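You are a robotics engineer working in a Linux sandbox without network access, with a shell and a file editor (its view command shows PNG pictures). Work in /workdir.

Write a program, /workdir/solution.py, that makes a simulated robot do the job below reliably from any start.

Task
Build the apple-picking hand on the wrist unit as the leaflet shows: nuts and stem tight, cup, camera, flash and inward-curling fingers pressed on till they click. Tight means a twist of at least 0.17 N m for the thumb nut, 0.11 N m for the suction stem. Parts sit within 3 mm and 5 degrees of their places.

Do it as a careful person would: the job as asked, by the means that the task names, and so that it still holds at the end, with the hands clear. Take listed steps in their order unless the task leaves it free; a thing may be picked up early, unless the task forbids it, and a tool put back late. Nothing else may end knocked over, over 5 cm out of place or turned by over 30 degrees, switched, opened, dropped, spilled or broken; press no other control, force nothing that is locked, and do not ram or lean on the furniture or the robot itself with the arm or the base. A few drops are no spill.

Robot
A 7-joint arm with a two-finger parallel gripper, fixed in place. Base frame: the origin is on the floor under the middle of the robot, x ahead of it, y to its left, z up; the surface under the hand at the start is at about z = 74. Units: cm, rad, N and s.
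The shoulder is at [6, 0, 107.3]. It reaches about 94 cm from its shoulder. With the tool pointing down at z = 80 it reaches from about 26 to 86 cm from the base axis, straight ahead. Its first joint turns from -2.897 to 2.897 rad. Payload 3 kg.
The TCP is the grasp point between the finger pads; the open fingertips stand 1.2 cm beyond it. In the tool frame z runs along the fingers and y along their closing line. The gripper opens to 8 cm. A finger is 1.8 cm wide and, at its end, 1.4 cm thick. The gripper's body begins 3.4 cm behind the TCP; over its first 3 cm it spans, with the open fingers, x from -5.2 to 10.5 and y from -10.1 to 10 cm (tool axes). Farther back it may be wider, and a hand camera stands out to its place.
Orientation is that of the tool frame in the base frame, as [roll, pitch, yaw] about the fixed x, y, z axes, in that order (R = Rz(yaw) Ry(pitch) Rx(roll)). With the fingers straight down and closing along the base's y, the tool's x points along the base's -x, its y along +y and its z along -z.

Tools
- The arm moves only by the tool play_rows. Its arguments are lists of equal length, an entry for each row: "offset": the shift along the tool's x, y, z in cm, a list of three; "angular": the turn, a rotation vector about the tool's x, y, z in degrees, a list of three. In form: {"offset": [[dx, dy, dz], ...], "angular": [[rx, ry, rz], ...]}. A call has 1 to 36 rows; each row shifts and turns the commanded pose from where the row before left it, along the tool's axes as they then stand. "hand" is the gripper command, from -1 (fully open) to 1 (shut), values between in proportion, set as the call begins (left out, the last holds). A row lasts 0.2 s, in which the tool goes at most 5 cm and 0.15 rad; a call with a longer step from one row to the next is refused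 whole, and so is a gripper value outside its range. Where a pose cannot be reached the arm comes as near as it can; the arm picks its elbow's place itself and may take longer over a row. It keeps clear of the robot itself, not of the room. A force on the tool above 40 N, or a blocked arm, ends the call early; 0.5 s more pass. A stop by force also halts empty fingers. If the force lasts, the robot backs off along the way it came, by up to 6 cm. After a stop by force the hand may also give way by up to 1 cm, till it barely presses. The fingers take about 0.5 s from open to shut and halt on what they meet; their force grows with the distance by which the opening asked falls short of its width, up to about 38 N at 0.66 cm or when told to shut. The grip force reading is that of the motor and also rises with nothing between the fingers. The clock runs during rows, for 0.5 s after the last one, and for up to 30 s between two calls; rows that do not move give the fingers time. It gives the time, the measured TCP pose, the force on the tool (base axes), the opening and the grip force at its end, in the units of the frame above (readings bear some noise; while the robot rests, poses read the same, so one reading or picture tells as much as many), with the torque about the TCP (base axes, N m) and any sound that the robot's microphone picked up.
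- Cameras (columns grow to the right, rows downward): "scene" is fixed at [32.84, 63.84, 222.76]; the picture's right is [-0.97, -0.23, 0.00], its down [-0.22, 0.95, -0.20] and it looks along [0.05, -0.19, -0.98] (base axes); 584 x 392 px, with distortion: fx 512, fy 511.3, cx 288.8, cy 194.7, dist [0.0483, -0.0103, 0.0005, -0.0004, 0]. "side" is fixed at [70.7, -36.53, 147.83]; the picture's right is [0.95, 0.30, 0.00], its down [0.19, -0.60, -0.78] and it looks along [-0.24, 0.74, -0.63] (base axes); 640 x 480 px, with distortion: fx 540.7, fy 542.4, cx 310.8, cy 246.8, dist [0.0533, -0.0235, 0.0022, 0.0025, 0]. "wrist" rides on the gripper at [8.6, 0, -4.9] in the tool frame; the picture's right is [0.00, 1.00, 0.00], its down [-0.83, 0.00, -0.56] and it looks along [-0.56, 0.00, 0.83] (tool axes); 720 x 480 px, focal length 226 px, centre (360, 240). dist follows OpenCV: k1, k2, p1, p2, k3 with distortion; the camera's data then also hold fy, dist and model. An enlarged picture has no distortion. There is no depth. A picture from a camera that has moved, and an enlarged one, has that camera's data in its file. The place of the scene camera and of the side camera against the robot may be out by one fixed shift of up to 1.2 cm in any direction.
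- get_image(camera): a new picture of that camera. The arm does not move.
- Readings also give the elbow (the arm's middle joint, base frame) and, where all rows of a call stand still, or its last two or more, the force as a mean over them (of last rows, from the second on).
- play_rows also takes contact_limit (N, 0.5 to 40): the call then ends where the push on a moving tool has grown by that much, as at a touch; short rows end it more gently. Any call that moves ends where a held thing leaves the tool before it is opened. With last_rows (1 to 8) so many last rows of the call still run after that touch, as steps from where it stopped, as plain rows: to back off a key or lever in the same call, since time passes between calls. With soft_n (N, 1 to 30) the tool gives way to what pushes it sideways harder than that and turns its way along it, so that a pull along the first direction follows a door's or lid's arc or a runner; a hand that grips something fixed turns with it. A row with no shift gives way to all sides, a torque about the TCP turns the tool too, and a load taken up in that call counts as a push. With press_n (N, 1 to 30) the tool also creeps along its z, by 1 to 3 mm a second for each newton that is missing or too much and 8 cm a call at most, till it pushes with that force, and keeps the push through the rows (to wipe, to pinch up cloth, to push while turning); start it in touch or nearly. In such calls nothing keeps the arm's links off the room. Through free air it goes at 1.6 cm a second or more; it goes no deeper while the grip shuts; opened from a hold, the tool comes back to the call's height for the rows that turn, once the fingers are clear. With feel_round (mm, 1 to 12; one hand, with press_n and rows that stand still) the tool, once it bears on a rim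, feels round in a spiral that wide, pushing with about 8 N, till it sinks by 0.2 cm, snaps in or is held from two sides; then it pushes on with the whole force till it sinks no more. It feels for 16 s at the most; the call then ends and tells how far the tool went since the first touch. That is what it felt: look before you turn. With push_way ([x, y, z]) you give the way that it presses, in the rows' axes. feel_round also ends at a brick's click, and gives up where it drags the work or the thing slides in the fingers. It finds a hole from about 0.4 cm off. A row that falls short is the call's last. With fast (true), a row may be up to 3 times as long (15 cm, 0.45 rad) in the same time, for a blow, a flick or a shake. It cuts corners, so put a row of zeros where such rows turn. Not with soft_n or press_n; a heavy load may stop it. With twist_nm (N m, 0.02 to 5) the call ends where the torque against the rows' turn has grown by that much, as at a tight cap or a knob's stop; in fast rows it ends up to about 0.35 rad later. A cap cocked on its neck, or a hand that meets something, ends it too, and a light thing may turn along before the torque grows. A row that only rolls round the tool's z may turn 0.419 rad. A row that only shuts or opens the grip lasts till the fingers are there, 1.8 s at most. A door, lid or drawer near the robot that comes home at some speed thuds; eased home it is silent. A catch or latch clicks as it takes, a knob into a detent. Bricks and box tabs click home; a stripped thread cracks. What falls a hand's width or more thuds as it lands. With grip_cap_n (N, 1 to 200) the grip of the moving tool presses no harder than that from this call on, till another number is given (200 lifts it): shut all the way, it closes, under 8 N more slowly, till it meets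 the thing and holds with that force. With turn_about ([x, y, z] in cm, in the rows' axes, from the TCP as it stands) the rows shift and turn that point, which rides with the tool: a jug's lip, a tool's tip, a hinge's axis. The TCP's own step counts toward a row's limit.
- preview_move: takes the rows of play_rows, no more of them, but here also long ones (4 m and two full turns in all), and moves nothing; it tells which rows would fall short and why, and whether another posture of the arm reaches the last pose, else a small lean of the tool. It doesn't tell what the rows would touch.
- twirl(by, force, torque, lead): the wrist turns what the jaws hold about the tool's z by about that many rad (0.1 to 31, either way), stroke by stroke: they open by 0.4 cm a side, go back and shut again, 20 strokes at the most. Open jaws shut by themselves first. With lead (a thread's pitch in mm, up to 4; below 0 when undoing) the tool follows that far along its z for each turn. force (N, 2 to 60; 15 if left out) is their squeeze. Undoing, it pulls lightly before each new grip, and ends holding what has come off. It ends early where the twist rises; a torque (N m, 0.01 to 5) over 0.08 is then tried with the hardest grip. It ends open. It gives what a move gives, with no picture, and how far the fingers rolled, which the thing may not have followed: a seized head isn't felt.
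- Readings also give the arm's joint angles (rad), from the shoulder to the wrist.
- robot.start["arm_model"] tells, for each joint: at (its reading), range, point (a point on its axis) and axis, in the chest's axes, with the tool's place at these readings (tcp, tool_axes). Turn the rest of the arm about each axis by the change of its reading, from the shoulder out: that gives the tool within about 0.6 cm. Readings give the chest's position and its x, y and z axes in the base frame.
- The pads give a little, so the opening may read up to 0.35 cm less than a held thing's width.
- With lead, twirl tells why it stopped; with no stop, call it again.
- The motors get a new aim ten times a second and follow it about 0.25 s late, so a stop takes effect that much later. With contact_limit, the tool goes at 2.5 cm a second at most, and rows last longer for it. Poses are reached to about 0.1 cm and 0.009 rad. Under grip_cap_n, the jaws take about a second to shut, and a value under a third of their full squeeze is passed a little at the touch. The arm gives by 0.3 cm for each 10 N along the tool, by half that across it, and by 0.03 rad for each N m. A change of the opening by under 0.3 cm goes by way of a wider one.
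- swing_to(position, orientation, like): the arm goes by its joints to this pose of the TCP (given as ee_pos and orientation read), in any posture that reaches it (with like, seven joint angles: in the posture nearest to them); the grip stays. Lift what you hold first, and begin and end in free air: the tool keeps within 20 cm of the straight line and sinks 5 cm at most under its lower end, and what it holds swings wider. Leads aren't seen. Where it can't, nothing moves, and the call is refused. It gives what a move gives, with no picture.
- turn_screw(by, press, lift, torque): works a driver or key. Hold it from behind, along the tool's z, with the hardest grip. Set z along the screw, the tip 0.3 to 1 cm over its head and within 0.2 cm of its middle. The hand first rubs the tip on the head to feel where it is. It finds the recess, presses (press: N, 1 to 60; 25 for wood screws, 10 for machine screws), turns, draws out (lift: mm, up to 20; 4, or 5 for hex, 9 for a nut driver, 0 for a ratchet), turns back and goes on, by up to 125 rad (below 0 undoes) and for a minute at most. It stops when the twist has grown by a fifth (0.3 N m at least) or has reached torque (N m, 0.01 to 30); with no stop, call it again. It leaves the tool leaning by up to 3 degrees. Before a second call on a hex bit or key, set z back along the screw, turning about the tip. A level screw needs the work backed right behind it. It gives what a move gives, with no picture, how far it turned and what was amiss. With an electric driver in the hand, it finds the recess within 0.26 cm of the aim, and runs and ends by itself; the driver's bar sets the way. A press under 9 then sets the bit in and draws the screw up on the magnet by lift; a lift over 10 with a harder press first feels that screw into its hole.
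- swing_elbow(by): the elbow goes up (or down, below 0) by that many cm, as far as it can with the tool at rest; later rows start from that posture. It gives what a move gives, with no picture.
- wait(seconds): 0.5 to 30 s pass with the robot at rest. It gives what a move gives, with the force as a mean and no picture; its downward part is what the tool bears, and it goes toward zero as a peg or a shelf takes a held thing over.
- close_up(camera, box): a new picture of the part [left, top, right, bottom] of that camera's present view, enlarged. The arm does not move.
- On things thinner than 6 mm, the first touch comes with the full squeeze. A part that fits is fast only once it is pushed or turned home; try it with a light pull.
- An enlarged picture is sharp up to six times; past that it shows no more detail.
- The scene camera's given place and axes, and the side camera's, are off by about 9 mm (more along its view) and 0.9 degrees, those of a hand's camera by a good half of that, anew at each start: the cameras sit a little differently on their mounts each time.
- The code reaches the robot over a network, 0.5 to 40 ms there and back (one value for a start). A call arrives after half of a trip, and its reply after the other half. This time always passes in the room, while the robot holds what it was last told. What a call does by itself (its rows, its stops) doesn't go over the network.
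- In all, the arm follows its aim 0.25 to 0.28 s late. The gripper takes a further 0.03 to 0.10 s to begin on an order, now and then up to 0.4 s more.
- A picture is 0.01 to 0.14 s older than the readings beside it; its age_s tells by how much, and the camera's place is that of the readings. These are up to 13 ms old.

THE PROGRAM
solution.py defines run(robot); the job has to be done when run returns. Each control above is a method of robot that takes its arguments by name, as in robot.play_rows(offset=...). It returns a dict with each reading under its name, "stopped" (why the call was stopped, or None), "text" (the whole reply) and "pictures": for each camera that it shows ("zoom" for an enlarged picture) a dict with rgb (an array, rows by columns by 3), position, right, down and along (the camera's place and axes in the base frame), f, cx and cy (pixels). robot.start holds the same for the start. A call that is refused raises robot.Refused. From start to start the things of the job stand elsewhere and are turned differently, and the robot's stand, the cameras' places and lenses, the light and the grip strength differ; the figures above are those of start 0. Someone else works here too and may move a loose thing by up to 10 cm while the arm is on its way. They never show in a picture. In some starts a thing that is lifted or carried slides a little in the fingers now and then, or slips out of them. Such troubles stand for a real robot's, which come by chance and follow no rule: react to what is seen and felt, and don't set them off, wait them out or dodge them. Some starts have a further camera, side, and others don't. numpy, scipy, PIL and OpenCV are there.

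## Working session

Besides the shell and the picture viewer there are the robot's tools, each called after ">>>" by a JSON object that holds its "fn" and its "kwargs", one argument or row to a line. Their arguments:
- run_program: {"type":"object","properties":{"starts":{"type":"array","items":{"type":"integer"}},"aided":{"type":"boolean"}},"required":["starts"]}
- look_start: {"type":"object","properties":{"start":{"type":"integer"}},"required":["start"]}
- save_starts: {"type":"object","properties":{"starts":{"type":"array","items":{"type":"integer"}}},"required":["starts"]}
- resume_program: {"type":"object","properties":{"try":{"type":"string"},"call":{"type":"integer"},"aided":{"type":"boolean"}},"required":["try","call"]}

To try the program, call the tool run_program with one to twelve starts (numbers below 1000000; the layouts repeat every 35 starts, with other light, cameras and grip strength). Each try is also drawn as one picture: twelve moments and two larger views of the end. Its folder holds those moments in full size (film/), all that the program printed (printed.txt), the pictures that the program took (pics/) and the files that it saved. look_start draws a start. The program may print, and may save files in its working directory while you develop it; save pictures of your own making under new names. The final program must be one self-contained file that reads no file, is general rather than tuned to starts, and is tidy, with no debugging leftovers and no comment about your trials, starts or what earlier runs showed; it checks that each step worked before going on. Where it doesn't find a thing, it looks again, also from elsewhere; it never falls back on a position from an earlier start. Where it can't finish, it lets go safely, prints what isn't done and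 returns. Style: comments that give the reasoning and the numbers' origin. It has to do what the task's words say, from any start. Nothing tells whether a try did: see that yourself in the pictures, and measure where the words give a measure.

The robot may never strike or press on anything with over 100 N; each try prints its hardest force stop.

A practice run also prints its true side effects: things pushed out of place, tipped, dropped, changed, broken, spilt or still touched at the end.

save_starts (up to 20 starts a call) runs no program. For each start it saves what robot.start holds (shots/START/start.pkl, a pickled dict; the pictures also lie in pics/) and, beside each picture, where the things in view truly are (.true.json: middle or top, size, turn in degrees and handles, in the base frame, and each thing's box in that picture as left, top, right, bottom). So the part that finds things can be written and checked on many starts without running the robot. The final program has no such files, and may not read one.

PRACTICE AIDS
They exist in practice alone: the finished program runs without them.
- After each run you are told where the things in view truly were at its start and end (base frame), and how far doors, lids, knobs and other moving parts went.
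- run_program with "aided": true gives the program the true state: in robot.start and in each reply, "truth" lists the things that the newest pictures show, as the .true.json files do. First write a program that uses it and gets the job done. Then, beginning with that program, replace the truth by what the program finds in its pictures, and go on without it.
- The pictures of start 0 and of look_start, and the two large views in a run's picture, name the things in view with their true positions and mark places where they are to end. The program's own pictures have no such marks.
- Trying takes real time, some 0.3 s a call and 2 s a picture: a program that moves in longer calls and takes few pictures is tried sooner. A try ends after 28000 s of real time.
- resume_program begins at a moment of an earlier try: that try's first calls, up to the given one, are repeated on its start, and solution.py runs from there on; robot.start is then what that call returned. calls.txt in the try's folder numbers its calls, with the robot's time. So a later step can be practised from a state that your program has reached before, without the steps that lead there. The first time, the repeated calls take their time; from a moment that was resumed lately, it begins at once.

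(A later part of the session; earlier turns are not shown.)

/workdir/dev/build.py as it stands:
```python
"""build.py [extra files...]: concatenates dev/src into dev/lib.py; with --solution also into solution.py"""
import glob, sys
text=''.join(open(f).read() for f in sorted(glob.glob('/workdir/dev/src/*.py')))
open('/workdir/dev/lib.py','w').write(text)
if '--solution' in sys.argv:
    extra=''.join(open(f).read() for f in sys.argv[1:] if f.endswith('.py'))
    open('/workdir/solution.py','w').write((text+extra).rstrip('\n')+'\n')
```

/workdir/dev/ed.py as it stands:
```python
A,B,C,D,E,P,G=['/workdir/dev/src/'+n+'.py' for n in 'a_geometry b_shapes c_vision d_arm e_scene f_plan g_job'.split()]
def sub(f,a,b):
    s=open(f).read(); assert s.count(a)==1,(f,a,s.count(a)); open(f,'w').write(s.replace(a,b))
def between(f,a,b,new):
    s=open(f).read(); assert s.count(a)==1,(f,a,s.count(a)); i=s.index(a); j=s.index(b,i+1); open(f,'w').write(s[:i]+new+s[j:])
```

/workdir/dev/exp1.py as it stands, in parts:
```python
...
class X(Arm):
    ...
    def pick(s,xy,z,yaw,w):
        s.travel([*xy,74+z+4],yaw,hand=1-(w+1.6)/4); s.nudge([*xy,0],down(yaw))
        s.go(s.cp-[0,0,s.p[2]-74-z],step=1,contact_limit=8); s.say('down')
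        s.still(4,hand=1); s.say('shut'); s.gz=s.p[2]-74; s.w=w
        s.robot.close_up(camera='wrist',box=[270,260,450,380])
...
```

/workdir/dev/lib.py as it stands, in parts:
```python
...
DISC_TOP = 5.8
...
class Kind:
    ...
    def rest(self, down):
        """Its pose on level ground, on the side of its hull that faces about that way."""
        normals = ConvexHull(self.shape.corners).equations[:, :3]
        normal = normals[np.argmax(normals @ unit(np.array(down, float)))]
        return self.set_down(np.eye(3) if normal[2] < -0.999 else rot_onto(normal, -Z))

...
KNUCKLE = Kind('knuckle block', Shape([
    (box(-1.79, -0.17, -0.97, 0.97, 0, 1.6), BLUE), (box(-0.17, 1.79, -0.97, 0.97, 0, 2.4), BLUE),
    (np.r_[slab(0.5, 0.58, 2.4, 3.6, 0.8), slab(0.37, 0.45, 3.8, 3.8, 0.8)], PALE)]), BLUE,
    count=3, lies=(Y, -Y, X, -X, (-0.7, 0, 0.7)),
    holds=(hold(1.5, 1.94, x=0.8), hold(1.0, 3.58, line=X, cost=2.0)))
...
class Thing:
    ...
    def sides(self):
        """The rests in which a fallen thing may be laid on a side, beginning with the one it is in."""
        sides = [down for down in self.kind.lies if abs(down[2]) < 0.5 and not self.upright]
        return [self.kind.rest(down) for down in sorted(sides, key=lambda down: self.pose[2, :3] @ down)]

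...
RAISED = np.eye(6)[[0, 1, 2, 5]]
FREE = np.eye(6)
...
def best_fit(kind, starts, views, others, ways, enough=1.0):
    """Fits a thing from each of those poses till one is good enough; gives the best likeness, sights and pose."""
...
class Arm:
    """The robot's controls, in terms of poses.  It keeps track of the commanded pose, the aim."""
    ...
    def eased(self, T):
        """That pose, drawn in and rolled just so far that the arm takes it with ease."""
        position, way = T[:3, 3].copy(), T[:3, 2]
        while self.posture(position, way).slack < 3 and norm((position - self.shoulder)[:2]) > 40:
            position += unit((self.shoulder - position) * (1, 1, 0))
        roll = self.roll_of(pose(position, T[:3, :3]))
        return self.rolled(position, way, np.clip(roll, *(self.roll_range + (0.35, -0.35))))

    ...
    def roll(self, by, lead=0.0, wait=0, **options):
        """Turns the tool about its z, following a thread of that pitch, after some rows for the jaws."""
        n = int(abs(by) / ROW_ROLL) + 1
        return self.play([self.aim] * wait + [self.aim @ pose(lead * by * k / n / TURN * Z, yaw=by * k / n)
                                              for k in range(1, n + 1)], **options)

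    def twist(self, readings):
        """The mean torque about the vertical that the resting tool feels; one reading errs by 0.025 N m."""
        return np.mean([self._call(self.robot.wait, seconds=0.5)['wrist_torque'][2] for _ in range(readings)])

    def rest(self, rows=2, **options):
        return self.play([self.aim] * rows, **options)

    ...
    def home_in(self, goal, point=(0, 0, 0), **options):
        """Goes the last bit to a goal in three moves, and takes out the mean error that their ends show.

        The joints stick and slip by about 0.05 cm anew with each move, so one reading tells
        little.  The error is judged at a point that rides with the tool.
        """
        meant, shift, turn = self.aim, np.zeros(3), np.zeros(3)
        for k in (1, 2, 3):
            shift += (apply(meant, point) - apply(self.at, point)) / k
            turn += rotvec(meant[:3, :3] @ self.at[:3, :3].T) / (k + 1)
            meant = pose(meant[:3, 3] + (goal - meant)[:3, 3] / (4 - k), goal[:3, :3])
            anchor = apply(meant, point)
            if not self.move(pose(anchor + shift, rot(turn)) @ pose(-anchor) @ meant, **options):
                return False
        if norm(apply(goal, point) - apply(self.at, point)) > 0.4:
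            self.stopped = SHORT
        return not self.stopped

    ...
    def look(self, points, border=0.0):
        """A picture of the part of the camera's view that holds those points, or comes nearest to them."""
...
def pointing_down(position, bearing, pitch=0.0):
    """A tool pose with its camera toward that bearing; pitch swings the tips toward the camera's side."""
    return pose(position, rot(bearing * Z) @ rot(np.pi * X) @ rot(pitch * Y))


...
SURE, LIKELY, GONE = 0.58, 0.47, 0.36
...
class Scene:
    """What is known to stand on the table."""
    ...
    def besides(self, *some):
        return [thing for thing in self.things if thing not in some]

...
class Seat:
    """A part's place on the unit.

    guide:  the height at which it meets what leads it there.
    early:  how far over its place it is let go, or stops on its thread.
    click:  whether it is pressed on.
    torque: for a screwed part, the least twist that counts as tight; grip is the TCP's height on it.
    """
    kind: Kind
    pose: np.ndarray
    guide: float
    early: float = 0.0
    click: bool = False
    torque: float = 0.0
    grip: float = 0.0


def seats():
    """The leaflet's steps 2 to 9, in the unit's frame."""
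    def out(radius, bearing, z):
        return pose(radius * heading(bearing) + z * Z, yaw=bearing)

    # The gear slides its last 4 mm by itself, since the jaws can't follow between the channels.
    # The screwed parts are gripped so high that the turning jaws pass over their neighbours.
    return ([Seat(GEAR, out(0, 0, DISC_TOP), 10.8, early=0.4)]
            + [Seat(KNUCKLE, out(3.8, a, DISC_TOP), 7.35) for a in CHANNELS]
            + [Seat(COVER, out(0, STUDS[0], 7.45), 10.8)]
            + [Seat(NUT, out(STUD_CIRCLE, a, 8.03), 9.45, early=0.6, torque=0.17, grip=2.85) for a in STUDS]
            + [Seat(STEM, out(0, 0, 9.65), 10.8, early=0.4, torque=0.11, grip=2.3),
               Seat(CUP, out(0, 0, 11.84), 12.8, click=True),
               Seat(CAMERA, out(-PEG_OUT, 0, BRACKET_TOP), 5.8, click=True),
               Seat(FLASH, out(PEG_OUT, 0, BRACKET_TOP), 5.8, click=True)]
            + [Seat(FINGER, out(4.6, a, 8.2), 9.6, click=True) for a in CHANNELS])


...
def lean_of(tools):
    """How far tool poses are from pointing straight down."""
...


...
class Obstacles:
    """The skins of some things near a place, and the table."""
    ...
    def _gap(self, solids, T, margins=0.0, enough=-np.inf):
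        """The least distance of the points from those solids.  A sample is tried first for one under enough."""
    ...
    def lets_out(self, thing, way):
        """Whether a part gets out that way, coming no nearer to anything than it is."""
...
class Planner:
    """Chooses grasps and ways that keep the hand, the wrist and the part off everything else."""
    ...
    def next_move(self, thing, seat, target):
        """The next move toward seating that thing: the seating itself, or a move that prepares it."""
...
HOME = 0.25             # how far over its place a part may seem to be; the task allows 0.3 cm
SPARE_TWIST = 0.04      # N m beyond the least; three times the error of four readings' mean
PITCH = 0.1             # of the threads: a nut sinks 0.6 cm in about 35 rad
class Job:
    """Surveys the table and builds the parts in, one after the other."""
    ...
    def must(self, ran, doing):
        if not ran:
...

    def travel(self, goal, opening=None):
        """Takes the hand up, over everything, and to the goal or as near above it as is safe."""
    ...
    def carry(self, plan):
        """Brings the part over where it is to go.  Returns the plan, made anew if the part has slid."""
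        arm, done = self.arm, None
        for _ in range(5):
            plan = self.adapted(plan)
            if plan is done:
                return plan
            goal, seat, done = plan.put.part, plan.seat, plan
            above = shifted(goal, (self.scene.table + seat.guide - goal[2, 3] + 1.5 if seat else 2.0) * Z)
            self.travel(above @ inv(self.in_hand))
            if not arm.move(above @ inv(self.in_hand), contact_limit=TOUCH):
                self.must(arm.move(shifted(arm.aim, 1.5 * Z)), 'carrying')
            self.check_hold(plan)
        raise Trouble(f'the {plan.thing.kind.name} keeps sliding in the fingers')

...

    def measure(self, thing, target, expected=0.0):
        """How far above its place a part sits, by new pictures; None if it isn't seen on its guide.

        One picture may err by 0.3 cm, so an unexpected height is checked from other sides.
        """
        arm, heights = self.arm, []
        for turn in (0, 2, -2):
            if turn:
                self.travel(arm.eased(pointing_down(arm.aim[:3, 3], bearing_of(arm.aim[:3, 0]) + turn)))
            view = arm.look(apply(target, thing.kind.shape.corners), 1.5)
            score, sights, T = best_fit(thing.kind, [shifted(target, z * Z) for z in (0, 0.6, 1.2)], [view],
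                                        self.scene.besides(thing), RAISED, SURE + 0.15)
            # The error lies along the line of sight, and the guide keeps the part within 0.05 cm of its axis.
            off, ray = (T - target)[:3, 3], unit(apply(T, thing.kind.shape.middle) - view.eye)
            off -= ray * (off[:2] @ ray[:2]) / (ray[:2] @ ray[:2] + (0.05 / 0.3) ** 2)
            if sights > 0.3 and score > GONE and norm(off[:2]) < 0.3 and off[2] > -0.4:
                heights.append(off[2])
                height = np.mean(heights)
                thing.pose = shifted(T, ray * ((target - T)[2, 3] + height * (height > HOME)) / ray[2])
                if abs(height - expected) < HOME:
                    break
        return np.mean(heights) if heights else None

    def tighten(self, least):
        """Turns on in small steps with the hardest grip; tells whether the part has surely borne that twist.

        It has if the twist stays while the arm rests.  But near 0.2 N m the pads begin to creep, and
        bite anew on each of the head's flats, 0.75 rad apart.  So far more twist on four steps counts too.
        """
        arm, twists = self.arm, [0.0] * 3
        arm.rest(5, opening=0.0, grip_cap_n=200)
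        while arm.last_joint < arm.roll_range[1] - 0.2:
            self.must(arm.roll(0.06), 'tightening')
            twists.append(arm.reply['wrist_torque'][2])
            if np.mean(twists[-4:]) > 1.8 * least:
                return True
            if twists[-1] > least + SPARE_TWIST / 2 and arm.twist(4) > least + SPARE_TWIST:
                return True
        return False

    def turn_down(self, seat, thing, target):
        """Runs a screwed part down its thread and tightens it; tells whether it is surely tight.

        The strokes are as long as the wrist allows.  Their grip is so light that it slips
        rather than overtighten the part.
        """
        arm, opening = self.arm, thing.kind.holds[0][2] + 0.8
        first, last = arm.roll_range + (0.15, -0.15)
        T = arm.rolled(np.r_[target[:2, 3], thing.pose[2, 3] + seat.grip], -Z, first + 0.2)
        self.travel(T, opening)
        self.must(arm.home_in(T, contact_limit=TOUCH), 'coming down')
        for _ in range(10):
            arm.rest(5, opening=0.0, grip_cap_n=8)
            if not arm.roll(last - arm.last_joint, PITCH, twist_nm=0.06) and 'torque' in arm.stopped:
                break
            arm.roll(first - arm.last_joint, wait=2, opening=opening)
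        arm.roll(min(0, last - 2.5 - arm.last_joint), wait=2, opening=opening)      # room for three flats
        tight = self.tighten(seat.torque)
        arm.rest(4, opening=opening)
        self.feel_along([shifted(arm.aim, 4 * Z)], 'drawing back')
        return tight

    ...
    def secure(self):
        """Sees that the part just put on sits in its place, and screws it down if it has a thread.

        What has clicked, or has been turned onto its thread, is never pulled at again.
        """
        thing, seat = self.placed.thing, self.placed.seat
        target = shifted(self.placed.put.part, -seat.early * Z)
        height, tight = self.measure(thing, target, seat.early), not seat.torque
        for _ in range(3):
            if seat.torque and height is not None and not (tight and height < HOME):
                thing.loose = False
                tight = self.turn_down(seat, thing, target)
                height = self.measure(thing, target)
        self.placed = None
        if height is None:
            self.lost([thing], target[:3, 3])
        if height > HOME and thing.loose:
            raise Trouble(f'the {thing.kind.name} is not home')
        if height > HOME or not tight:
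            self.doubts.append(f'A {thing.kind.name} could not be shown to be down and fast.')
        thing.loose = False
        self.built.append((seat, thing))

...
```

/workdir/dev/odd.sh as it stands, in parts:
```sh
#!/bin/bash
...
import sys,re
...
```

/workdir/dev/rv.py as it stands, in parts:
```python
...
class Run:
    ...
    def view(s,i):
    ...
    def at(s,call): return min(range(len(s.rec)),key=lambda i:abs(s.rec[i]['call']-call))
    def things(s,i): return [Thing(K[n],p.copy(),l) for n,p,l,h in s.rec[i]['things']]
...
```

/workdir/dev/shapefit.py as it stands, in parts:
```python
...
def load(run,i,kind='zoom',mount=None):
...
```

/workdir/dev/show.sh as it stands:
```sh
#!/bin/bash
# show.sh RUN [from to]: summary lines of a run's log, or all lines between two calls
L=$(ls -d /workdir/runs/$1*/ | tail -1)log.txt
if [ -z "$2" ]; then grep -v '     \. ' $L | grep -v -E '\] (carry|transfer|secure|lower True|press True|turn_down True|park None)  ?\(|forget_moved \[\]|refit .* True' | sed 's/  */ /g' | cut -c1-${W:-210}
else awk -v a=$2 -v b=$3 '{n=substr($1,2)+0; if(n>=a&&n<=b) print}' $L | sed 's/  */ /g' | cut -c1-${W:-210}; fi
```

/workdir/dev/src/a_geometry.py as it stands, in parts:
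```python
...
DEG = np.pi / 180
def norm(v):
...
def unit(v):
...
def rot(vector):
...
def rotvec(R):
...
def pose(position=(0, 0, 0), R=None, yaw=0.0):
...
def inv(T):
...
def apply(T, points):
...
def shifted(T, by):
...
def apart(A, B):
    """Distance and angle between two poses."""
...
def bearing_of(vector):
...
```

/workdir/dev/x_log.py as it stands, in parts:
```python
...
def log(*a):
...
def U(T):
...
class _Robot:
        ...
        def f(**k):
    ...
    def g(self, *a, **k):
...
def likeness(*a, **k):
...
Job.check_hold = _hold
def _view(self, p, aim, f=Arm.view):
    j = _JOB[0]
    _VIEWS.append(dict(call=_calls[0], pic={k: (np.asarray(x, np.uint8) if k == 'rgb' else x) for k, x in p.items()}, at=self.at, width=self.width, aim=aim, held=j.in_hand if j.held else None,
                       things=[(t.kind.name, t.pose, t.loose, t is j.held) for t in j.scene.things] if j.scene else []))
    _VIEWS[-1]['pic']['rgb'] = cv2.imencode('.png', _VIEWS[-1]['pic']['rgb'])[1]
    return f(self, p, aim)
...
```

```bash
cd /workdir/dev && cat > e2.py <<'E'
from ed import *
between(G, '    def measure(self, thing, target, expected=0.0):', '    def turn_down(', '''    def measure(self, thing, target, expected=0.0):
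        """How far above its place a part sits, by new pictures; None if it isn't seen on its guide.

        One picture may err by 0.3 cm, so anything unexpected is checked from other sides.  If the
        part then fits clearly better tilted, it is cocked, and its highest corner counts.
        """
        arm, others, views, heights = self.arm, self.scene.besides(thing), [], []
        corners = apply(target, thing.kind.shape.corners)
        for turn in (0, 2, -2):
            if turn:
                self.travel(arm.eased(pointing_down(arm.aim[:3, 3], bearing_of(arm.aim[:3, 0]) + turn)))
            views.append(arm.look(corners, 1.5))
            score, sights, T = best_fit(thing.kind, [shifted(target, z * Z) for z in (0, 0.6, 1.2)], views[-1:],
                                        others, RAISED, SURE + 0.15)
            # The error lies along the line of sight, and the guide keeps the part within 0.05 cm of its axis.
            off, ray = (T - target)[:3, 3], unit(apply(T, thing.kind.shape.middle) - views[-1].eye)
            off -= ray * (off[:2] @ ray[:2]) / (ray[:2] @ ray[:2] + (0.05 / 0.3) ** 2)
            if sights > 0.3 and score > GONE and norm(off[:2]) < 0.3 and off[2] > -0.4:
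                heights.append(off[2])
                height = np.mean(heights)
                thing.pose = shifted(T, ray * ((target - T)[2, 3] + height * (height > HOME)) / ray[2])
                if score > SURE and abs(height - expected) < HOME:
                    return height
        tilted = [target @ pose(0.5 * Z, rot(0.35 * axis)) for axis in (X, Y, -X, -Y)]
        score, _, T = best_fit(thing.kind, tilted, views, others, FREE)
        if score > max(LIKELY, likeness(thing, views, others)[0] + 0.1) and T[2, 2] < np.cos(5 * DEG):
            thing.pose = T
            return (thing.corners - corners)[:, 2].max()
        return np.mean(heights) if heights else None

    def tighten(self, least):
        """Turns on in small steps with the hardest grip; tells whether the part has surely borne that twist.

        It has if the twist stays while the arm rests.  But near 0.2 N m the pads begin to creep, and
        bite anew on each of the head's flats, ten steps apart.  So the twist at the steps' ends counts
        too, if it is far more than needed, or enough on a second flat.
        """
        arm, twists, borne = self.arm, [0.0] * 2, [0.0] * 7
        arm.rest(5, opening=0.0, grip_cap_n=200)
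        while arm.last_joint < arm.roll_range[1] - 0.2:
            self.must(arm.roll(0.06), 'tightening')
            twists.append(arm.reply['wrist_torque'][2])
            borne.append(np.mean(twists[-3:]))
            if borne[-1] > 1.8 * least or min(borne[-1], max(borne[:-7])) > least + SPARE_TWIST:
                return True
            if twists[-1] > least + SPARE_TWIST / 2 and arm.twist(4) > least + SPARE_TWIST:
                return True
        return False

''')
sub(G, "three times the error of four readings' mean", "three times the error of a mean of three or four readings")
sub(G, "if seat.torque and height is not None and not (tight and height < HOME):",
       "if seat.torque and height is not None and thing.upright and not (tight and height < HOME):")
sub(G, """            above = shifted(goal, (self.scene.table + seat.guide - goal[2, 3] + 1.5 if seat else 2.0) * Z)
""", """            above = goal @ pose((seat.aside, 0, 0)) if seat else goal
            above = shifted(above, (self.scene.table + seat.guide - goal[2, 3] + 1.5 if seat else 2.0) * Z)
""")
sub(P, """    early:  how far""", """    aside:  from how far out it is brought in, to clear a neighbour.
    early:  how far""")
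sub(P, """    early: float = 0.0
""", """    aside: float = 0.0
    early: float = 0.0
""")
sub(P, "Seat(KNUCKLE, out(3.8, a, DISC_TOP), 7.35)", "Seat(KNUCKLE, out(3.8, a, DISC_TOP), 6.75, aside=0.9)")
sub(P, """    # The screwed parts are gripped""", """    # A knuckle that came down on the gear's teeth would swivel between the pads.
    # The screwed parts are gripped""")
between(D, "        meant, shift, turn = self.aim, np.zeros(3), np.zeros(3)", "            meant = pose(meant[:3, 3] + (goal", """        meant = self.aim
        for k in (1, 2, 3):
            # The correction so far is read off the aim, which a move may have reset.
            shift = apply(self.aim - meant, point) + apply(meant - self.at, point) / k
            turn = rotvec(self.aim[:3, :3] @ meant[:3, :3].T) + rotvec(meant[:3, :3] @ self.at[:3, :3].T) / (k + 1)
""")
p='/workdir/dev/x_log.py'
sub(p, "def _view(self, p", """def _home(self, goal, point=(0, 0, 0), f=Arm.home_in, **k):
    r = f(self, goal, point, **k); log('homed', r, apply(self.at - goal, point) @ _JOB[0].scene.unit.pose[:3, :3]); return r
Arm.home_in = _home
def _lower(self, seat, goal, f=Job.lower, g=Job.unload):
    def off(): log('  off', (self.arm.at @ self.in_hand - goal)[:3, 3] @ goal[:3, :3])
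    self.unload = lambda: (off(), g(self))
    try: return f(self, seat, goal)
    finally: del self.unload; off()
Job.lower = _lower
def _view(self, p""")
sub('/workdir/dev/odd.sh', "'YAWS|", r"'YAWS|\] homed True|\] +off |")
E
python3 e2.py && cd .. && grep -n "^def apply" -A4 dev/src/a_geometry.py && export OMP_NUM_THREADS=1 OPENBLAS_NUM_THREADS=1 && python3 dev/build.py --solution && python3 dev/lint.py | grep -v "unused  undefined  shadows"; cd dev; cat > t_x.py <<'E'
from rv import *
R=Run('023_start45'); idx=[R.at(c) for c in (113,116,118)]; views=[R.view(i) for i in idx]
T=R.things(idx[0]); U=T[0].pose; target=U@pose((0,3.8,5.8),yaw=np.pi/2)
thing=min([t for t in T if t.kind is KNUCKLE],key=lambda t:norm(t.place-target[:3,3]))
class Rb: start=pickle.load(open('/workdir/shots/10/start.pkl','rb'))
j=Job(Rb); j.scene=Scene(T[0]); j.scene.things=T; j.scene.outline=R.d['ck'][0]['outline']; j.planner=Planner(j.scene,j.arm)
it=iter(views); j.travel=lambda *a: None; j.arm.look=lambda *a: next(it)
print(j.measure(thing,target), (inv(target)@thing.pose)[:3,3], thing.upright)
for parked in (0,1):
    thing.parked=parked; t=time.time(); p=j.planner.next_move(thing,seats()[1],target)
    print(type(p).__name__, p and isinstance(p,Transfer) and (p.seat and 'seat', p.grasp.pose[:3,3], lean_of(p.pick.pose)/DEG, lean_of(p.put.pose)/DEG, p.pick.way_laden), time.time()-t)
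print(Obstacles(j.scene.besides(thing),thing.place).lets_out(thing,[4*Z]), Obstacles(j.scene.besides(thing),thing.place)._gap(thing.kind.shape,thing.pose))
E
python3 t_x.py
```

```text
61:def apply(T, points):
62-    return np.asarray(points) @ T[:3, :3].T + T[:3, 3]
63-
64-
65-def shifted(T, by):
never read: ['_']
long: [] lines 2262
1.56723338597169 [-0.4   0.01  0.79] False
Transfer ('seat', array([0.8, 0. , 2.4]), np.float64(25.692413163603128), np.float64(0.0), [array([0., 0., 4.])]) 0.2800412178039551
Transfer ('seat', array([0.8, 0. , 2.4]), np.float64(25.692413163603128), np.float64(0.0), [array([0., 0., 4.])]) 0.10229969024658203
True 0.01713673427161666
```

```bash
cd /workdir && cp solution.py bak/clean_1400.py; python3 dev/build.py --solution dev/x_log.py
```

```text
(no output)
```

>>> {"fn": "run_program", "kwargs": {
  "starts": [45,39,40,42,43,44]
}}

```text
start 45: the program ran to its end; ended at 1170 s after 792 calls; force stops 1, the hardest at 40 N; side effects: none; picture: runs/024_start45/film.png
truly, at the start (base frame, cm): drive gear middle [76.1, -18.0, 74.8], turned 50.0 degrees; knuckle block middle [60.9, -29.4, 75.9], turned -77.0 degrees; knuckle block middle [52.1, 18.0, 75.9], turned -104.0 degrees; knuckle block middle [76.7, -0.4, 75.9], turned -48.0 degrees; three-armed cover middle [75.7, 27.0, 75.1], turned -23.0 degrees; thumb nut middle [44.7, -10.5, 75.2], turned 159.0 degrees; thumb nut middle [64.1, -23.1, 75.2], turned -155.0 degrees; thumb nut middle [64.4, -40.9, 75.2], turned -134.0 degrees; suction stem middle [49.5, 24.9, 75.6], turned 118.0 degrees; suction cup middle [50.6, 10.7, 75.4], turned -176.0 degrees; fruit camera middle [54.4, -32.8, 75.6], turned 26.0 degrees; flash head middle [47.2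, -26.0, 75.6], turned 94.0 degrees; curved finger middle [52.7, -45.2, 79.4], turned 28.0 degrees; curved finger middle [80.9, -44.1, 79.4], turned -112.0 degrees; curved finger middle [63.6, -49.4, 79.4], turned 129.0 degrees
truly, at the end (base frame, cm): drive gear middle [63.0, -10.0, 80.6], turned 69.0 degrees; knuckle block middle [61.2, -6.9, 81.7], turned 119.0 degrees; knuckle block middle [61.2, -13.2, 81.7], turned -120.0 degrees; knuckle block middle [66.8, -10.0, 81.7], turned 0.0 degrees; three-armed cover middle [61.8, -10.1, 82.5], turned -90.0 degrees; thumb nut middle [65.4, -5.8, 83.3], turned 148.0 degrees; thumb nut middle [65.4, -14.2, 83.3], turned 159.0 degrees; thumb nut middle [58.2, -10.0, 83.3], turned 179.0 degrees; suction stem middle [63.0, -10.0, 85.3], turned 30.0 degrees; suction cup middle [63.0, -10.0, 87.4], turned 154.0 degrees; fruit camera middle [63.0, -0.3, 80.3], turned -90.0 degrees; flash head middle [63.0, -19.7, 80.2], turned 139.0 degrees; curved finger middle [67.6, -10.0, 87.6], turned 0.0 degrees; curved finger middle [60.8, -6.2, 87.6], turned 119.0 degrees; curved finger middle [60.8, -13.9, 87.6], turned -121.0 degrees
knuckle block: the knuckle block is not home
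curved finger: the curved finger sits badly in the fingers
The hand is built.
robot 1170 s, real 993 s, cpu 55 s, 792 calls, 120 pictures

start 39: the program ran to its end; ended at 1055 s after 709 calls; force stops 0; side effects: none; picture: runs/024_start39/film.png
truly, at the start (base frame, cm): drive gear middle [80.1, 5.8, 74.8], turned 86.0 degrees; knuckle block middle [51.4, 24.5, 75.9], turned -146.0 degrees; knuckle block middle [68.3, 15.3, 75.9], turned -36.0 degrees; knuckle block middle [78.6, 31.6, 75.9], turned -96.0 degrees; three-armed cover middle [79.5, -14.4, 75.1], turned -86.0 degrees; thumb nut middle [60.5, -30.0, 75.2], turned -169.0 degrees; thumb nut middle [74.5, -47.3, 75.2], turned 123.0 degrees; thumb nut middle [55.4, -20.4, 75.2], turned 156.0 degrees; suction stem middle [55.4, 19.4, 75.6], turned 38.0 degrees; suction cup middle [52.0, 8.7, 75.4], turned 100.0 degrees; fruit camera middle [55.8, 0.0, 75.6], turned -85.0 degrees; flash head middle [67.0, -25.9, 75.6], turned -107.0 degrees; curved finger middle [51.5, -6.7, 79.4], turned 121.0 degrees; curved finger middle [80.8, -43.8, 79.4], turned 83.0 degrees; curved finger middle [83.5, -23.1, 79.4], turned 70.0 degrees
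truly, at the end (base frame, cm): drive gear middle [68.0, -5.0, 80.6], turned 102.0 degrees; knuckle block middle [66.1, -1.7, 81.7], turned 120.0 degrees; knuckle block middle [71.8, -5.0, 81.7], turned 0.0 degrees; knuckle block middle [66.1, -8.4, 81.7], turned -120.0 degrees; three-armed cover middle [68.6, -4.0, 82.5], turned 150.0 degrees; thumb nut middle [70.4, -0.8, 83.3], turned -170.0 degrees; thumb nut middle [63.2, -5.0, 83.3], turned -107.0 degrees; thumb nut middle [70.4, -9.2, 83.3], turned 171.0 degrees; suction stem middle [68.0, -5.0, 85.3], turned 8.0 degrees; suction cup middle [68.0, -5.0, 87.4], turned 85.0 degrees; fruit camera middle [68.0, 4.7, 80.3], turned -90.0 degrees; flash head middle [68.0, -14.7, 80.2], turned -61.0 degrees; curved finger middle [72.6, -5.0, 87.6], turned 0.0 degrees; curved finger middle [65.7, -9.1, 87.6], turned -120.0 degrees; curved finger middle [65.7, -1.0, 87.6], turned 120.0 degrees
drive gear: a drive gear had to be found again
The hand is built.
robot 1055 s, real 885 s, cpu 56 s, 709 calls, 115 pictures

start 40: the program ran to its end; ended at 985 s after 649 calls; force stops 0; side effects: none; picture: runs/024_start40/film.png
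truly, at the start (base frame, cm): drive gear middle [38.6, 23.6, 74.8], turned -121.0 degrees; knuckle block middle [19.0, 70.9, 75.9], turned -116.0 degrees; knuckle block middle [6.5, 56.2, 75.9], turned -131.0 degrees; knuckle block middle [23.7, 73.8, 75.9], turned -7.0 degrees; three-armed cover middle [31.4, 61.0, 75.1], turned 37.0 degrees; thumb nut middle [19.7, 42.3, 75.2], turned 123.0 degrees; thumb nut middle [34.4, 32.0, 75.2], turned -175.0 degrees; thumb nut middle [79.3, 29.6, 75.2], turned -163.0 degrees; suction stem middle [20.6, 55.0, 75.6], turned -25.0 degrees; suction cup middle [11.9, 64.4, 75.4], turned -52.0 degrees; fruit camera middle [24.7, 50.1, 75.6], turned 133.0 degrees; flash head middle [59.1, 33.1, 75.6], turned 24.0 degrees; curved finger middle [68.6, 45.9, 79.4], turned 142.0 degrees; curved finger middle [45.3, 58.1, 79.4], turned -2.0 degrees; curved finger middle [67.5, 19.8, 79.4], turned 171.0 degrees
truly, at the end (base frame, cm): drive gear middle [41.0, 48.1, 80.6], turned -121.0 degrees; knuckle block middle [37.3, 49.1, 81.7], turned 164.0 degrees; knuckle block middle [42.0, 44.4, 81.7], turned -76.0 degrees; knuckle block middle [43.7, 50.8, 81.7], turned 45.0 degrees; three-armed cover middle [42.2, 47.7, 82.5], turned 75.0 degrees; thumb nut middle [39.8, 52.7, 83.3], turned 73.0 degrees; thumb nut middle [45.7, 46.8, 83.3], turned 153.0 degrees; thumb nut middle [37.6, 44.7, 83.3], turned -168.0 degrees; suction stem middle [41.0, 48.1, 85.3], turned -65.0 degrees; suction cup middle [41.0, 48.1, 87.4], turned -82.0 degrees; fruit camera middle [34.2, 54.9, 80.3], turned -45.0 degrees; flash head middle [47.9, 41.2, 80.2], turned 53.0 degrees; curved finger middle [36.5, 49.3, 87.6], turned 164.0 degrees; curved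 finger middle [44.2, 51.3, 87.6], turned 45.0 degrees; curved finger middle [42.2, 43.7, 87.6], turned -76.0 degrees; hand leaflet middle [50.7, 73.1, 87.3], turned -44.0 degrees
The hand is built.
robot 985 s, real 833 s, cpu 50 s, 649 calls, 102 pictures

start 42: the program ran to its end; ended at 1088 s after 720 calls; force stops 0; side effects: none; picture: runs/024_start42/film.png
truly, at the start (base frame, cm): drive gear middle [55.1, 51.4, 74.8], turned 104.0 degrees; knuckle block middle [49.2, 17.4, 75.9], turned 58.0 degrees; knuckle block middle [29.2, 52.2, 75.9], turned -36.0 degrees; knuckle block middle [34.5, 29.9, 75.9], turned 63.0 degrees; three-armed cover middle [36.5, 62.3, 75.1], turned -51.0 degrees; thumb nut middle [70.4, 2.8, 75.2], turned 55.0 degrees; thumb nut middle [42.9, 20.4, 75.2], turned 110.0 degrees; thumb nut middle [70.3, 10.5, 75.2], turned -137.0 degrees; suction stem middle [36.2, 43.3, 75.6], turned 84.0 degrees; suction cup middle [17.1, 57.5, 75.4], turned 127.0 degrees; fruit camera middle [40.0, 37.5, 75.6], turned 32.0 degrees; flash head middle [52.2, 8.9, 75.6], turned 166.0 degrees; curved finger middle [66.3, 29.7, 79.4], turned -69.0 degrees; curved finger middle [87.5, 4.9, 79.4], turned 163.0 degrees; curved finger middle [69.7, 33.4, 79.4], turned 135.0 degrees
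truly, at the end (base frame, cm): drive gear middle [55.2, 33.9, 80.6], turned 90.0 degrees; knuckle block middle [57.7, 36.5, 81.7], turned 45.0 degrees; knuckle block middle [56.2, 30.2, 81.7], turned -75.0 degrees; knuckle block middle [51.6, 34.9, 81.7], turned 165.0 degrees; three-armed cover middle [54.8, 35.1, 82.5], turned -165.0 degrees; thumb nut middle [51.8, 30.5, 83.3], turned 46.0 degrees; thumb nut middle [59.8, 32.7, 83.3], turned 123.0 degrees; thumb nut middle [53.9, 38.6, 83.3], turned 67.0 degrees; suction stem middle [55.2, 33.9, 85.3], turned 54.0 degrees; suction cup middle [55.2, 33.9, 87.4], turned 83.0 degrees; fruit camera middle [48.3, 40.8, 80.3], turned -45.0 degrees; flash head middle [62.0, 27.1, 80.2], turned 106.0 degrees; curved finger middle [58.3, 37.1, 87.6], turned 45.0 degrees; curved finger middle [56.4, 29.4, 87.6], turned -76.0 degrees; curved finger middle [50.9, 35.1, 87.6], turned 165.0 degrees
thumb nut: stopped while travelling: stopped in row 7: the held thing left the tool; the commanded pose is now the measured one
thumb nut: stopped while rising: stopped in row 2: the held thing left the tool; the commanded pose is now the measured one
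thumb nut: the thumb nut has shifted
thumb nut: a thumb nut had to be found again
The hand is built.
robot 1088 s, real 910 s, cpu 57 s, 720 calls, 122 pictures

start 43: the program ran to its end; ended at 994 s after 649 calls; force stops 0; side effects: none; picture: runs/024_start43/film.png
truly, at the start (base frame, cm): drive gear middle [6.4, 47.5, 74.8], turned 50.0 degrees; knuckle block middle [18.9, 50.3, 75.9], turned -151.0 degrees; knuckle block middle [21.3, 33.8, 75.9], turned 87.0 degrees; knuckle block middle [36.0, 32.8, 75.9], turned -8.0 degrees; three-armed cover middle [38.4, 46.6, 75.1], turned 141.0 degrees; thumb nut middle [48.9, 20.0, 75.2], turned 171.0 degrees; thumb nut middle [70.8, 29.9, 75.2], turned -66.0 degrees; thumb nut middle [60.5, 20.8, 75.2], turned 95.0 degrees; suction stem middle [28.1, 51.3, 75.6], turned -178.0 degrees; suction cup middle [33.3, 23.6, 75.4], turned 26.0 degrees; fruit camera middle [43.8, 24.2, 75.6], turned -5.0 degrees; flash head middle [66.9, 11.5, 75.6], turned 51.0 degrees; curved finger middle [89.0, 19.5, 79.4], turned -177.0 degrees; curved finger middle [51.3, 8.7, 79.4], turned -52.0 degrees; curved finger middle [61.2, 13.7, 79.4], turned -137.0 degrees
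truly, at the end (base frame, cm): drive gear middle [51.6, 30.4, 80.6], turned -9.0 degrees; knuckle block middle [52.7, 26.7, 81.7], turned -75.0 degrees; knuckle block middle [48.1, 31.4, 81.7], turned 165.0 degrees; knuckle block middle [54.3, 33.1, 81.7], turned 45.0 degrees; three-armed cover middle [52.8, 30.1, 82.5], turned 76.0 degrees; thumb nut middle [56.3, 29.2, 83.3], turned -165.0 degrees; thumb nut middle [48.2, 27.0, 83.3], turned -81.0 degrees; thumb nut middle [50.4, 35.0, 83.3], turned 18.0 degrees; suction stem middle [51.6, 30.4, 85.3], turned 158.0 degrees; suction cup middle [51.6, 30.4, 87.4], turned 71.0 degrees; fruit camera middle [44.8, 37.3, 80.3], turned 135.0 degrees; flash head middle [58.5, 23.5, 80.2], turned -140.0 degrees; curved finger middle [52.9, 25.9, 87.6], turned -75.0 degrees; curved finger middle [47.3, 31.6, 87.6], turned 165.0 degrees; curved finger middle [54.9, 33.6, 87.6], turned 45.0 degrees
The hand is built.
robot 994 s, real 826 s, cpu 54 s, 649 calls, 105 pictures

start 44: the program ran to its end; ended at 970 s after 630 calls; force stops 0; side effects: none; picture: runs/024_start44/film.png
truly, at the start (base frame, cm): drive gear middle [36.6, 51.7, 74.8], turned 141.0 degrees; knuckle block middle [29.9, 51.8, 75.9], turned -142.0 degrees; knuckle block middle [30.3, 36.5, 75.9], turned -35.0 degrees; knuckle block middle [43.6, 52.9, 75.9], turned -152.0 degrees; three-armed cover middle [20.9, 57.1, 75.1], turned -9.0 degrees; thumb nut middle [36.6, 28.4, 75.2], turned 148.0 degrees; thumb nut middle [69.4, 3.1, 75.2], turned 13.0 degrees; thumb nut middle [82.5, 7.5, 75.2], turned -105.0 degrees; suction stem middle [27.3, 27.8, 75.6], turned 122.0 degrees; suction cup middle [18.9, 34.7,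 75.4], turned -1.0 degrees; fruit camera middle [73.6, 9.5, 75.6], turned -19.0 degrees; flash head middle [54.7, 15.2, 75.6], turned -158.0 degrees; curved finger middle [46.5, 21.2, 79.4], turned 8.0 degrees; curved finger middle [70.5, 14.8, 79.4], turned 167.0 degrees; curved finger middle [70.9, 34.7, 79.4], turned -50.0 degrees
truly, at the end (base frame, cm): drive gear middle [48.1, 33.9, 80.6], turned 111.0 degrees; knuckle block middle [49.1, 30.2, 81.7], turned -75.0 degrees; knuckle block middle [50.7, 36.6, 81.7], turned 45.0 degrees; knuckle block middle [44.4, 35.0, 81.7], turned 165.0 degrees; three-armed cover middle [47.2, 33.0, 82.5], turned -45.0 degrees; thumb nut middle [52.7, 32.7, 83.3], turned 158.0 degrees; thumb nut middle [46.8, 38.6, 83.3], turned 19.0 degrees; thumb nut middle [44.7, 30.5, 83.3], turned -91.0 degrees; suction stem middle [48.1, 33.9, 85.3], turned 168.0 degrees; suction cup middle [48.1, 33.9, 87.4], turned 29.0 degrees; fruit camera middle [41.2, 40.8, 80.3], turned 135.0 degrees; flash head middle [54.9, 27.1, 80.2], turned -98.0 degrees; curved finger middle [51.2, 37.1, 87.6], turned 46.0 degrees; curved finger middle [49.3, 29.4, 87.6], turned -75.0 degrees; curved finger middle [43.6, 35.2, 87.6], turned 165.0 degrees
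The hand is built.
robot 970 s, real 810 s, cpu 53 s, 630 calls, 101 pictures
```

```bash
cd /workdir && python3 dev/t_tw3.py 024; W=170 dev/odd.sh 024_start45 | grep -v "take vs plan"; grep -n "force on the tool\|above 40" runs/024_start45/log.txt | cut -c1-250 | head; python3 dev/t_low.py 024 | cut -c1-200; python3 - <<'E'
import re,glob,numpy as np
for f in sorted(glob.glob('runs/024*/log.txt')):
    e=np.array([np.array(m[1].split(),float) for m in (re.search(r'homed True \[(.*)\]',l) for l in open(f)) if m])
    n=np.linalg.norm(e[:,:2],axis=1); print(f,len(e),np.percentile(n,[50,90,100]).round(2))
E
```

```text
024_start39   tT n13 st0.09 dy0.29 | tT n8 st0.10 dy0.27 | tT n18 st0.16 dy0.26 | sT n8 st0.17 dy0.17
024_start40   tT n12 st0.13 dy0.28 | tT n18 st0.05 dy0.25 | tT n14 st0.09 dy0.33 | sT n3 st0.15 dy0.09
024_start42   tT n11 st0.21 dy0.25 | tT n9 st0.12 dy0.28 | tT n11 st0.14 dy0.32 | sT n6 st0.15 dy0.20
024_start43   tT n11 st0.22 dy0.24 | tT n10 st0.19 dy0.29 | tT n11 st0.07 dy0.30 | sT n2 st0.17 dy0.08
024_start44   tT n15 st0.16 dy0.34 | tT n11 st0.11 dy0.30 | tT n10 st0.15 dy0.31 | sT n5 st0.20 dy0.17
024_start45   tT n33 st0.15 dy0.26 | tT n8 st0.06 dy0.26 | tT n32 st0.14 dy0.25 | sT n4 st0.16 dy0.13
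[27 36] discover  lowest 0.71 0.74 0.76
[27 36] survey unit [ 62.99 -10.05 74.02] -89.99 mount [-0.19 -0.14 -0.67] [-1.12 -3.54 -7.67] missing [] (35s)
[62 115] next_plan == PARK knuckle block from [-9.56 13.7 0. ] y40.9 t0.0 grasp [0. 0. 1.9] lean 0/0 cost 2.7+0.0+0.0 open 5.2 laden 1 to [-49. -4.99 0. ] y75.0 t0.0 (1s)
[122 201] hold knuckle block foot [-0.3 -0. 0.08] turn [-0. -6.29 -0. ] 0.76/1.0 0.76/1.0
[126 205] carry REPLAN knuckle block from [-3.6 -2.41 8.3 ] y-150.0 t0.3 grasp [0.91 0. 2.7 ] lean -1/6 cost 0.0+0.0+2.0 open 0.0 laden 0 to [-3.29 -1.9 5.8 ] y-150.0 t0.
[129 208] homed False [-0.09 -0.03 -0.02]
[129 208] lower False (0s)
[152 242] measure knuckle block h=1.86 [-2.57 -1.5 6.76] y-150.3 t29.9 d=[ 0.4 -0.72 0.96] 0.42/1.0 0.32/0.9 0.25/0.9 0.27/1.0 0.38/0.9 0.45/1.0 0.43/1.0 0.23/3.0 0.81/2.
[152 242] next_plan == knuckle block from [-2.57 -1.5 6.76] y-150.3 t29.9 grasp [0.8 0. 2.4] lean 30/0 cost 0.3+6.1+3.7 open 3.5 laden 1 to [-3.29 -1.9 5.8 ] y-150.0 t0.0
[189 287] hold knuckle block foot [ 0. 0. -0.03] turn [-0. -0.08 0. ] 0.82/1.0 0.81/1.0
[708 1036] next_plan == PARK curved finger from [34.09 17.88 0. ] y-23.0 t0.0 grasp [ 0.91 -0.85 5.85] lean 45/45 cost 2.4+5.6+3.3 open 2.6 laden 1 to [ 24.99 -13.01 0. ]
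[718 1050] carry TROUBLE the curved finger sits badly in the fingers
[734 1082] discover least 0.58 finger [ 24.1 -12.36 0.99] y-9.3 t85.9 0.78 (3s)
[734 1082] next_plan == curved finger from [ 24.1 -12.36 0.99] y-9.3 t85.9 grasp [-0.55 0. 10.7 ] lean 56/30 cost 0.4+4.3+2.5 open 3.4 laden 1 to [-4.03 -2.26 8.2 ] y-150
508:[436 649/593]     . play offs=10 cont=4 -> [-0.02 -4.86 10.46] y-60.0 t0.2 F [-0.2  0.9  1. ] Tz -0.02 w 2.35 q7 -0.65 q3 0.13  STOP stopped in row 9: the force on the tool passed its limit at 40 N (the readings are from after the stop)  
drive gear 6 {1: 2, 2: 4} [(2, 1.8), (2, 3.1), (2, 2.2), (2, 2.9)]
     scores [0.68 0.69 0.7  0.71 0.71 0.71] 0.705
knuckle block 20 {0: 1, 1: 12, 2: 4, 3: 3} [(3, 0.9), (2, 0.8), (2, 0.7), (2, 0.7), (3, 0.9), (3, 1.0), (2, 0.7)]
     scores [0.72 0.73 0.74 0.74 0.75 0.75 0.75 0.76] 0.79
three-armed cover 6 {1: 6} []
     scores [0.79 0.79 0.8  0.8  0.82 0.83] 0.8
thumb nut 18 {1: 7, 2: 4, 3: 4, 4: 3} [(3, 0.7), (2, 0.7), (4, 0.9), (2, 0.3), (3, 0.6), (4, 0.7), (3, 0.7), (2, 0.7), (4, 0.9), (2, 0.6), (3, 0.6)]
     scores [0.76 0.77 0.77 0.78 0.79 0.79 0.79 0.8 ] 0.81
suction stem 6 {1: 3, 2: 1, 3: 2} [(2, 0.5), (3, 0.6), (3, 0.6)]
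     scores [0.83 0.85 0.85 0.86 0.86 0.87 0.87 0.87] 0.87
suction cup 6 {1: 4, 2: 2} [(2, 0.7), (2, 0.6)]
     scores [0.88 0.88 0.89 0.89 0.9  0.9 ] 0.89
fruit camera 6 {1: 2, 2: 3, 3: 1} [(2, 1.1), (3, 1.1), (2, 0.9), (2, 0.9)]
     scores [0.79 0.81 0.82 0.83 0.83 0.87] 0.825
flash head 6 {1: 3, 2: 1, 3: 1, 4: 1} [(3, 1.0), (2, 1.0), (4, 1.2)]
     scores [0.88 0.89 0.89 0.9  0.9  0.9 ] 0.895
curved finger 18 {1: 17, 2: 1} [(2, 1.1)]
     scores [0.73 0.75 0.76 0.77 0.77 0.8  0.83 0.84] 0.845
runs/024_start39/log.txt 38 [0.07 0.13 0.2 ]
runs/024_start40/log.txt 34 [0.07 0.11 0.14]
runs/024_start42/log.txt 38 [0.05 0.09 0.12]
runs/024_start43/log.txt 36 [0.05 0.1  0.14]
runs/024_start44/log.txt 34 [0.07 0.13 0.16]
runs/024_start45/log.txt 39 [0.09 0.16 0.23]
```

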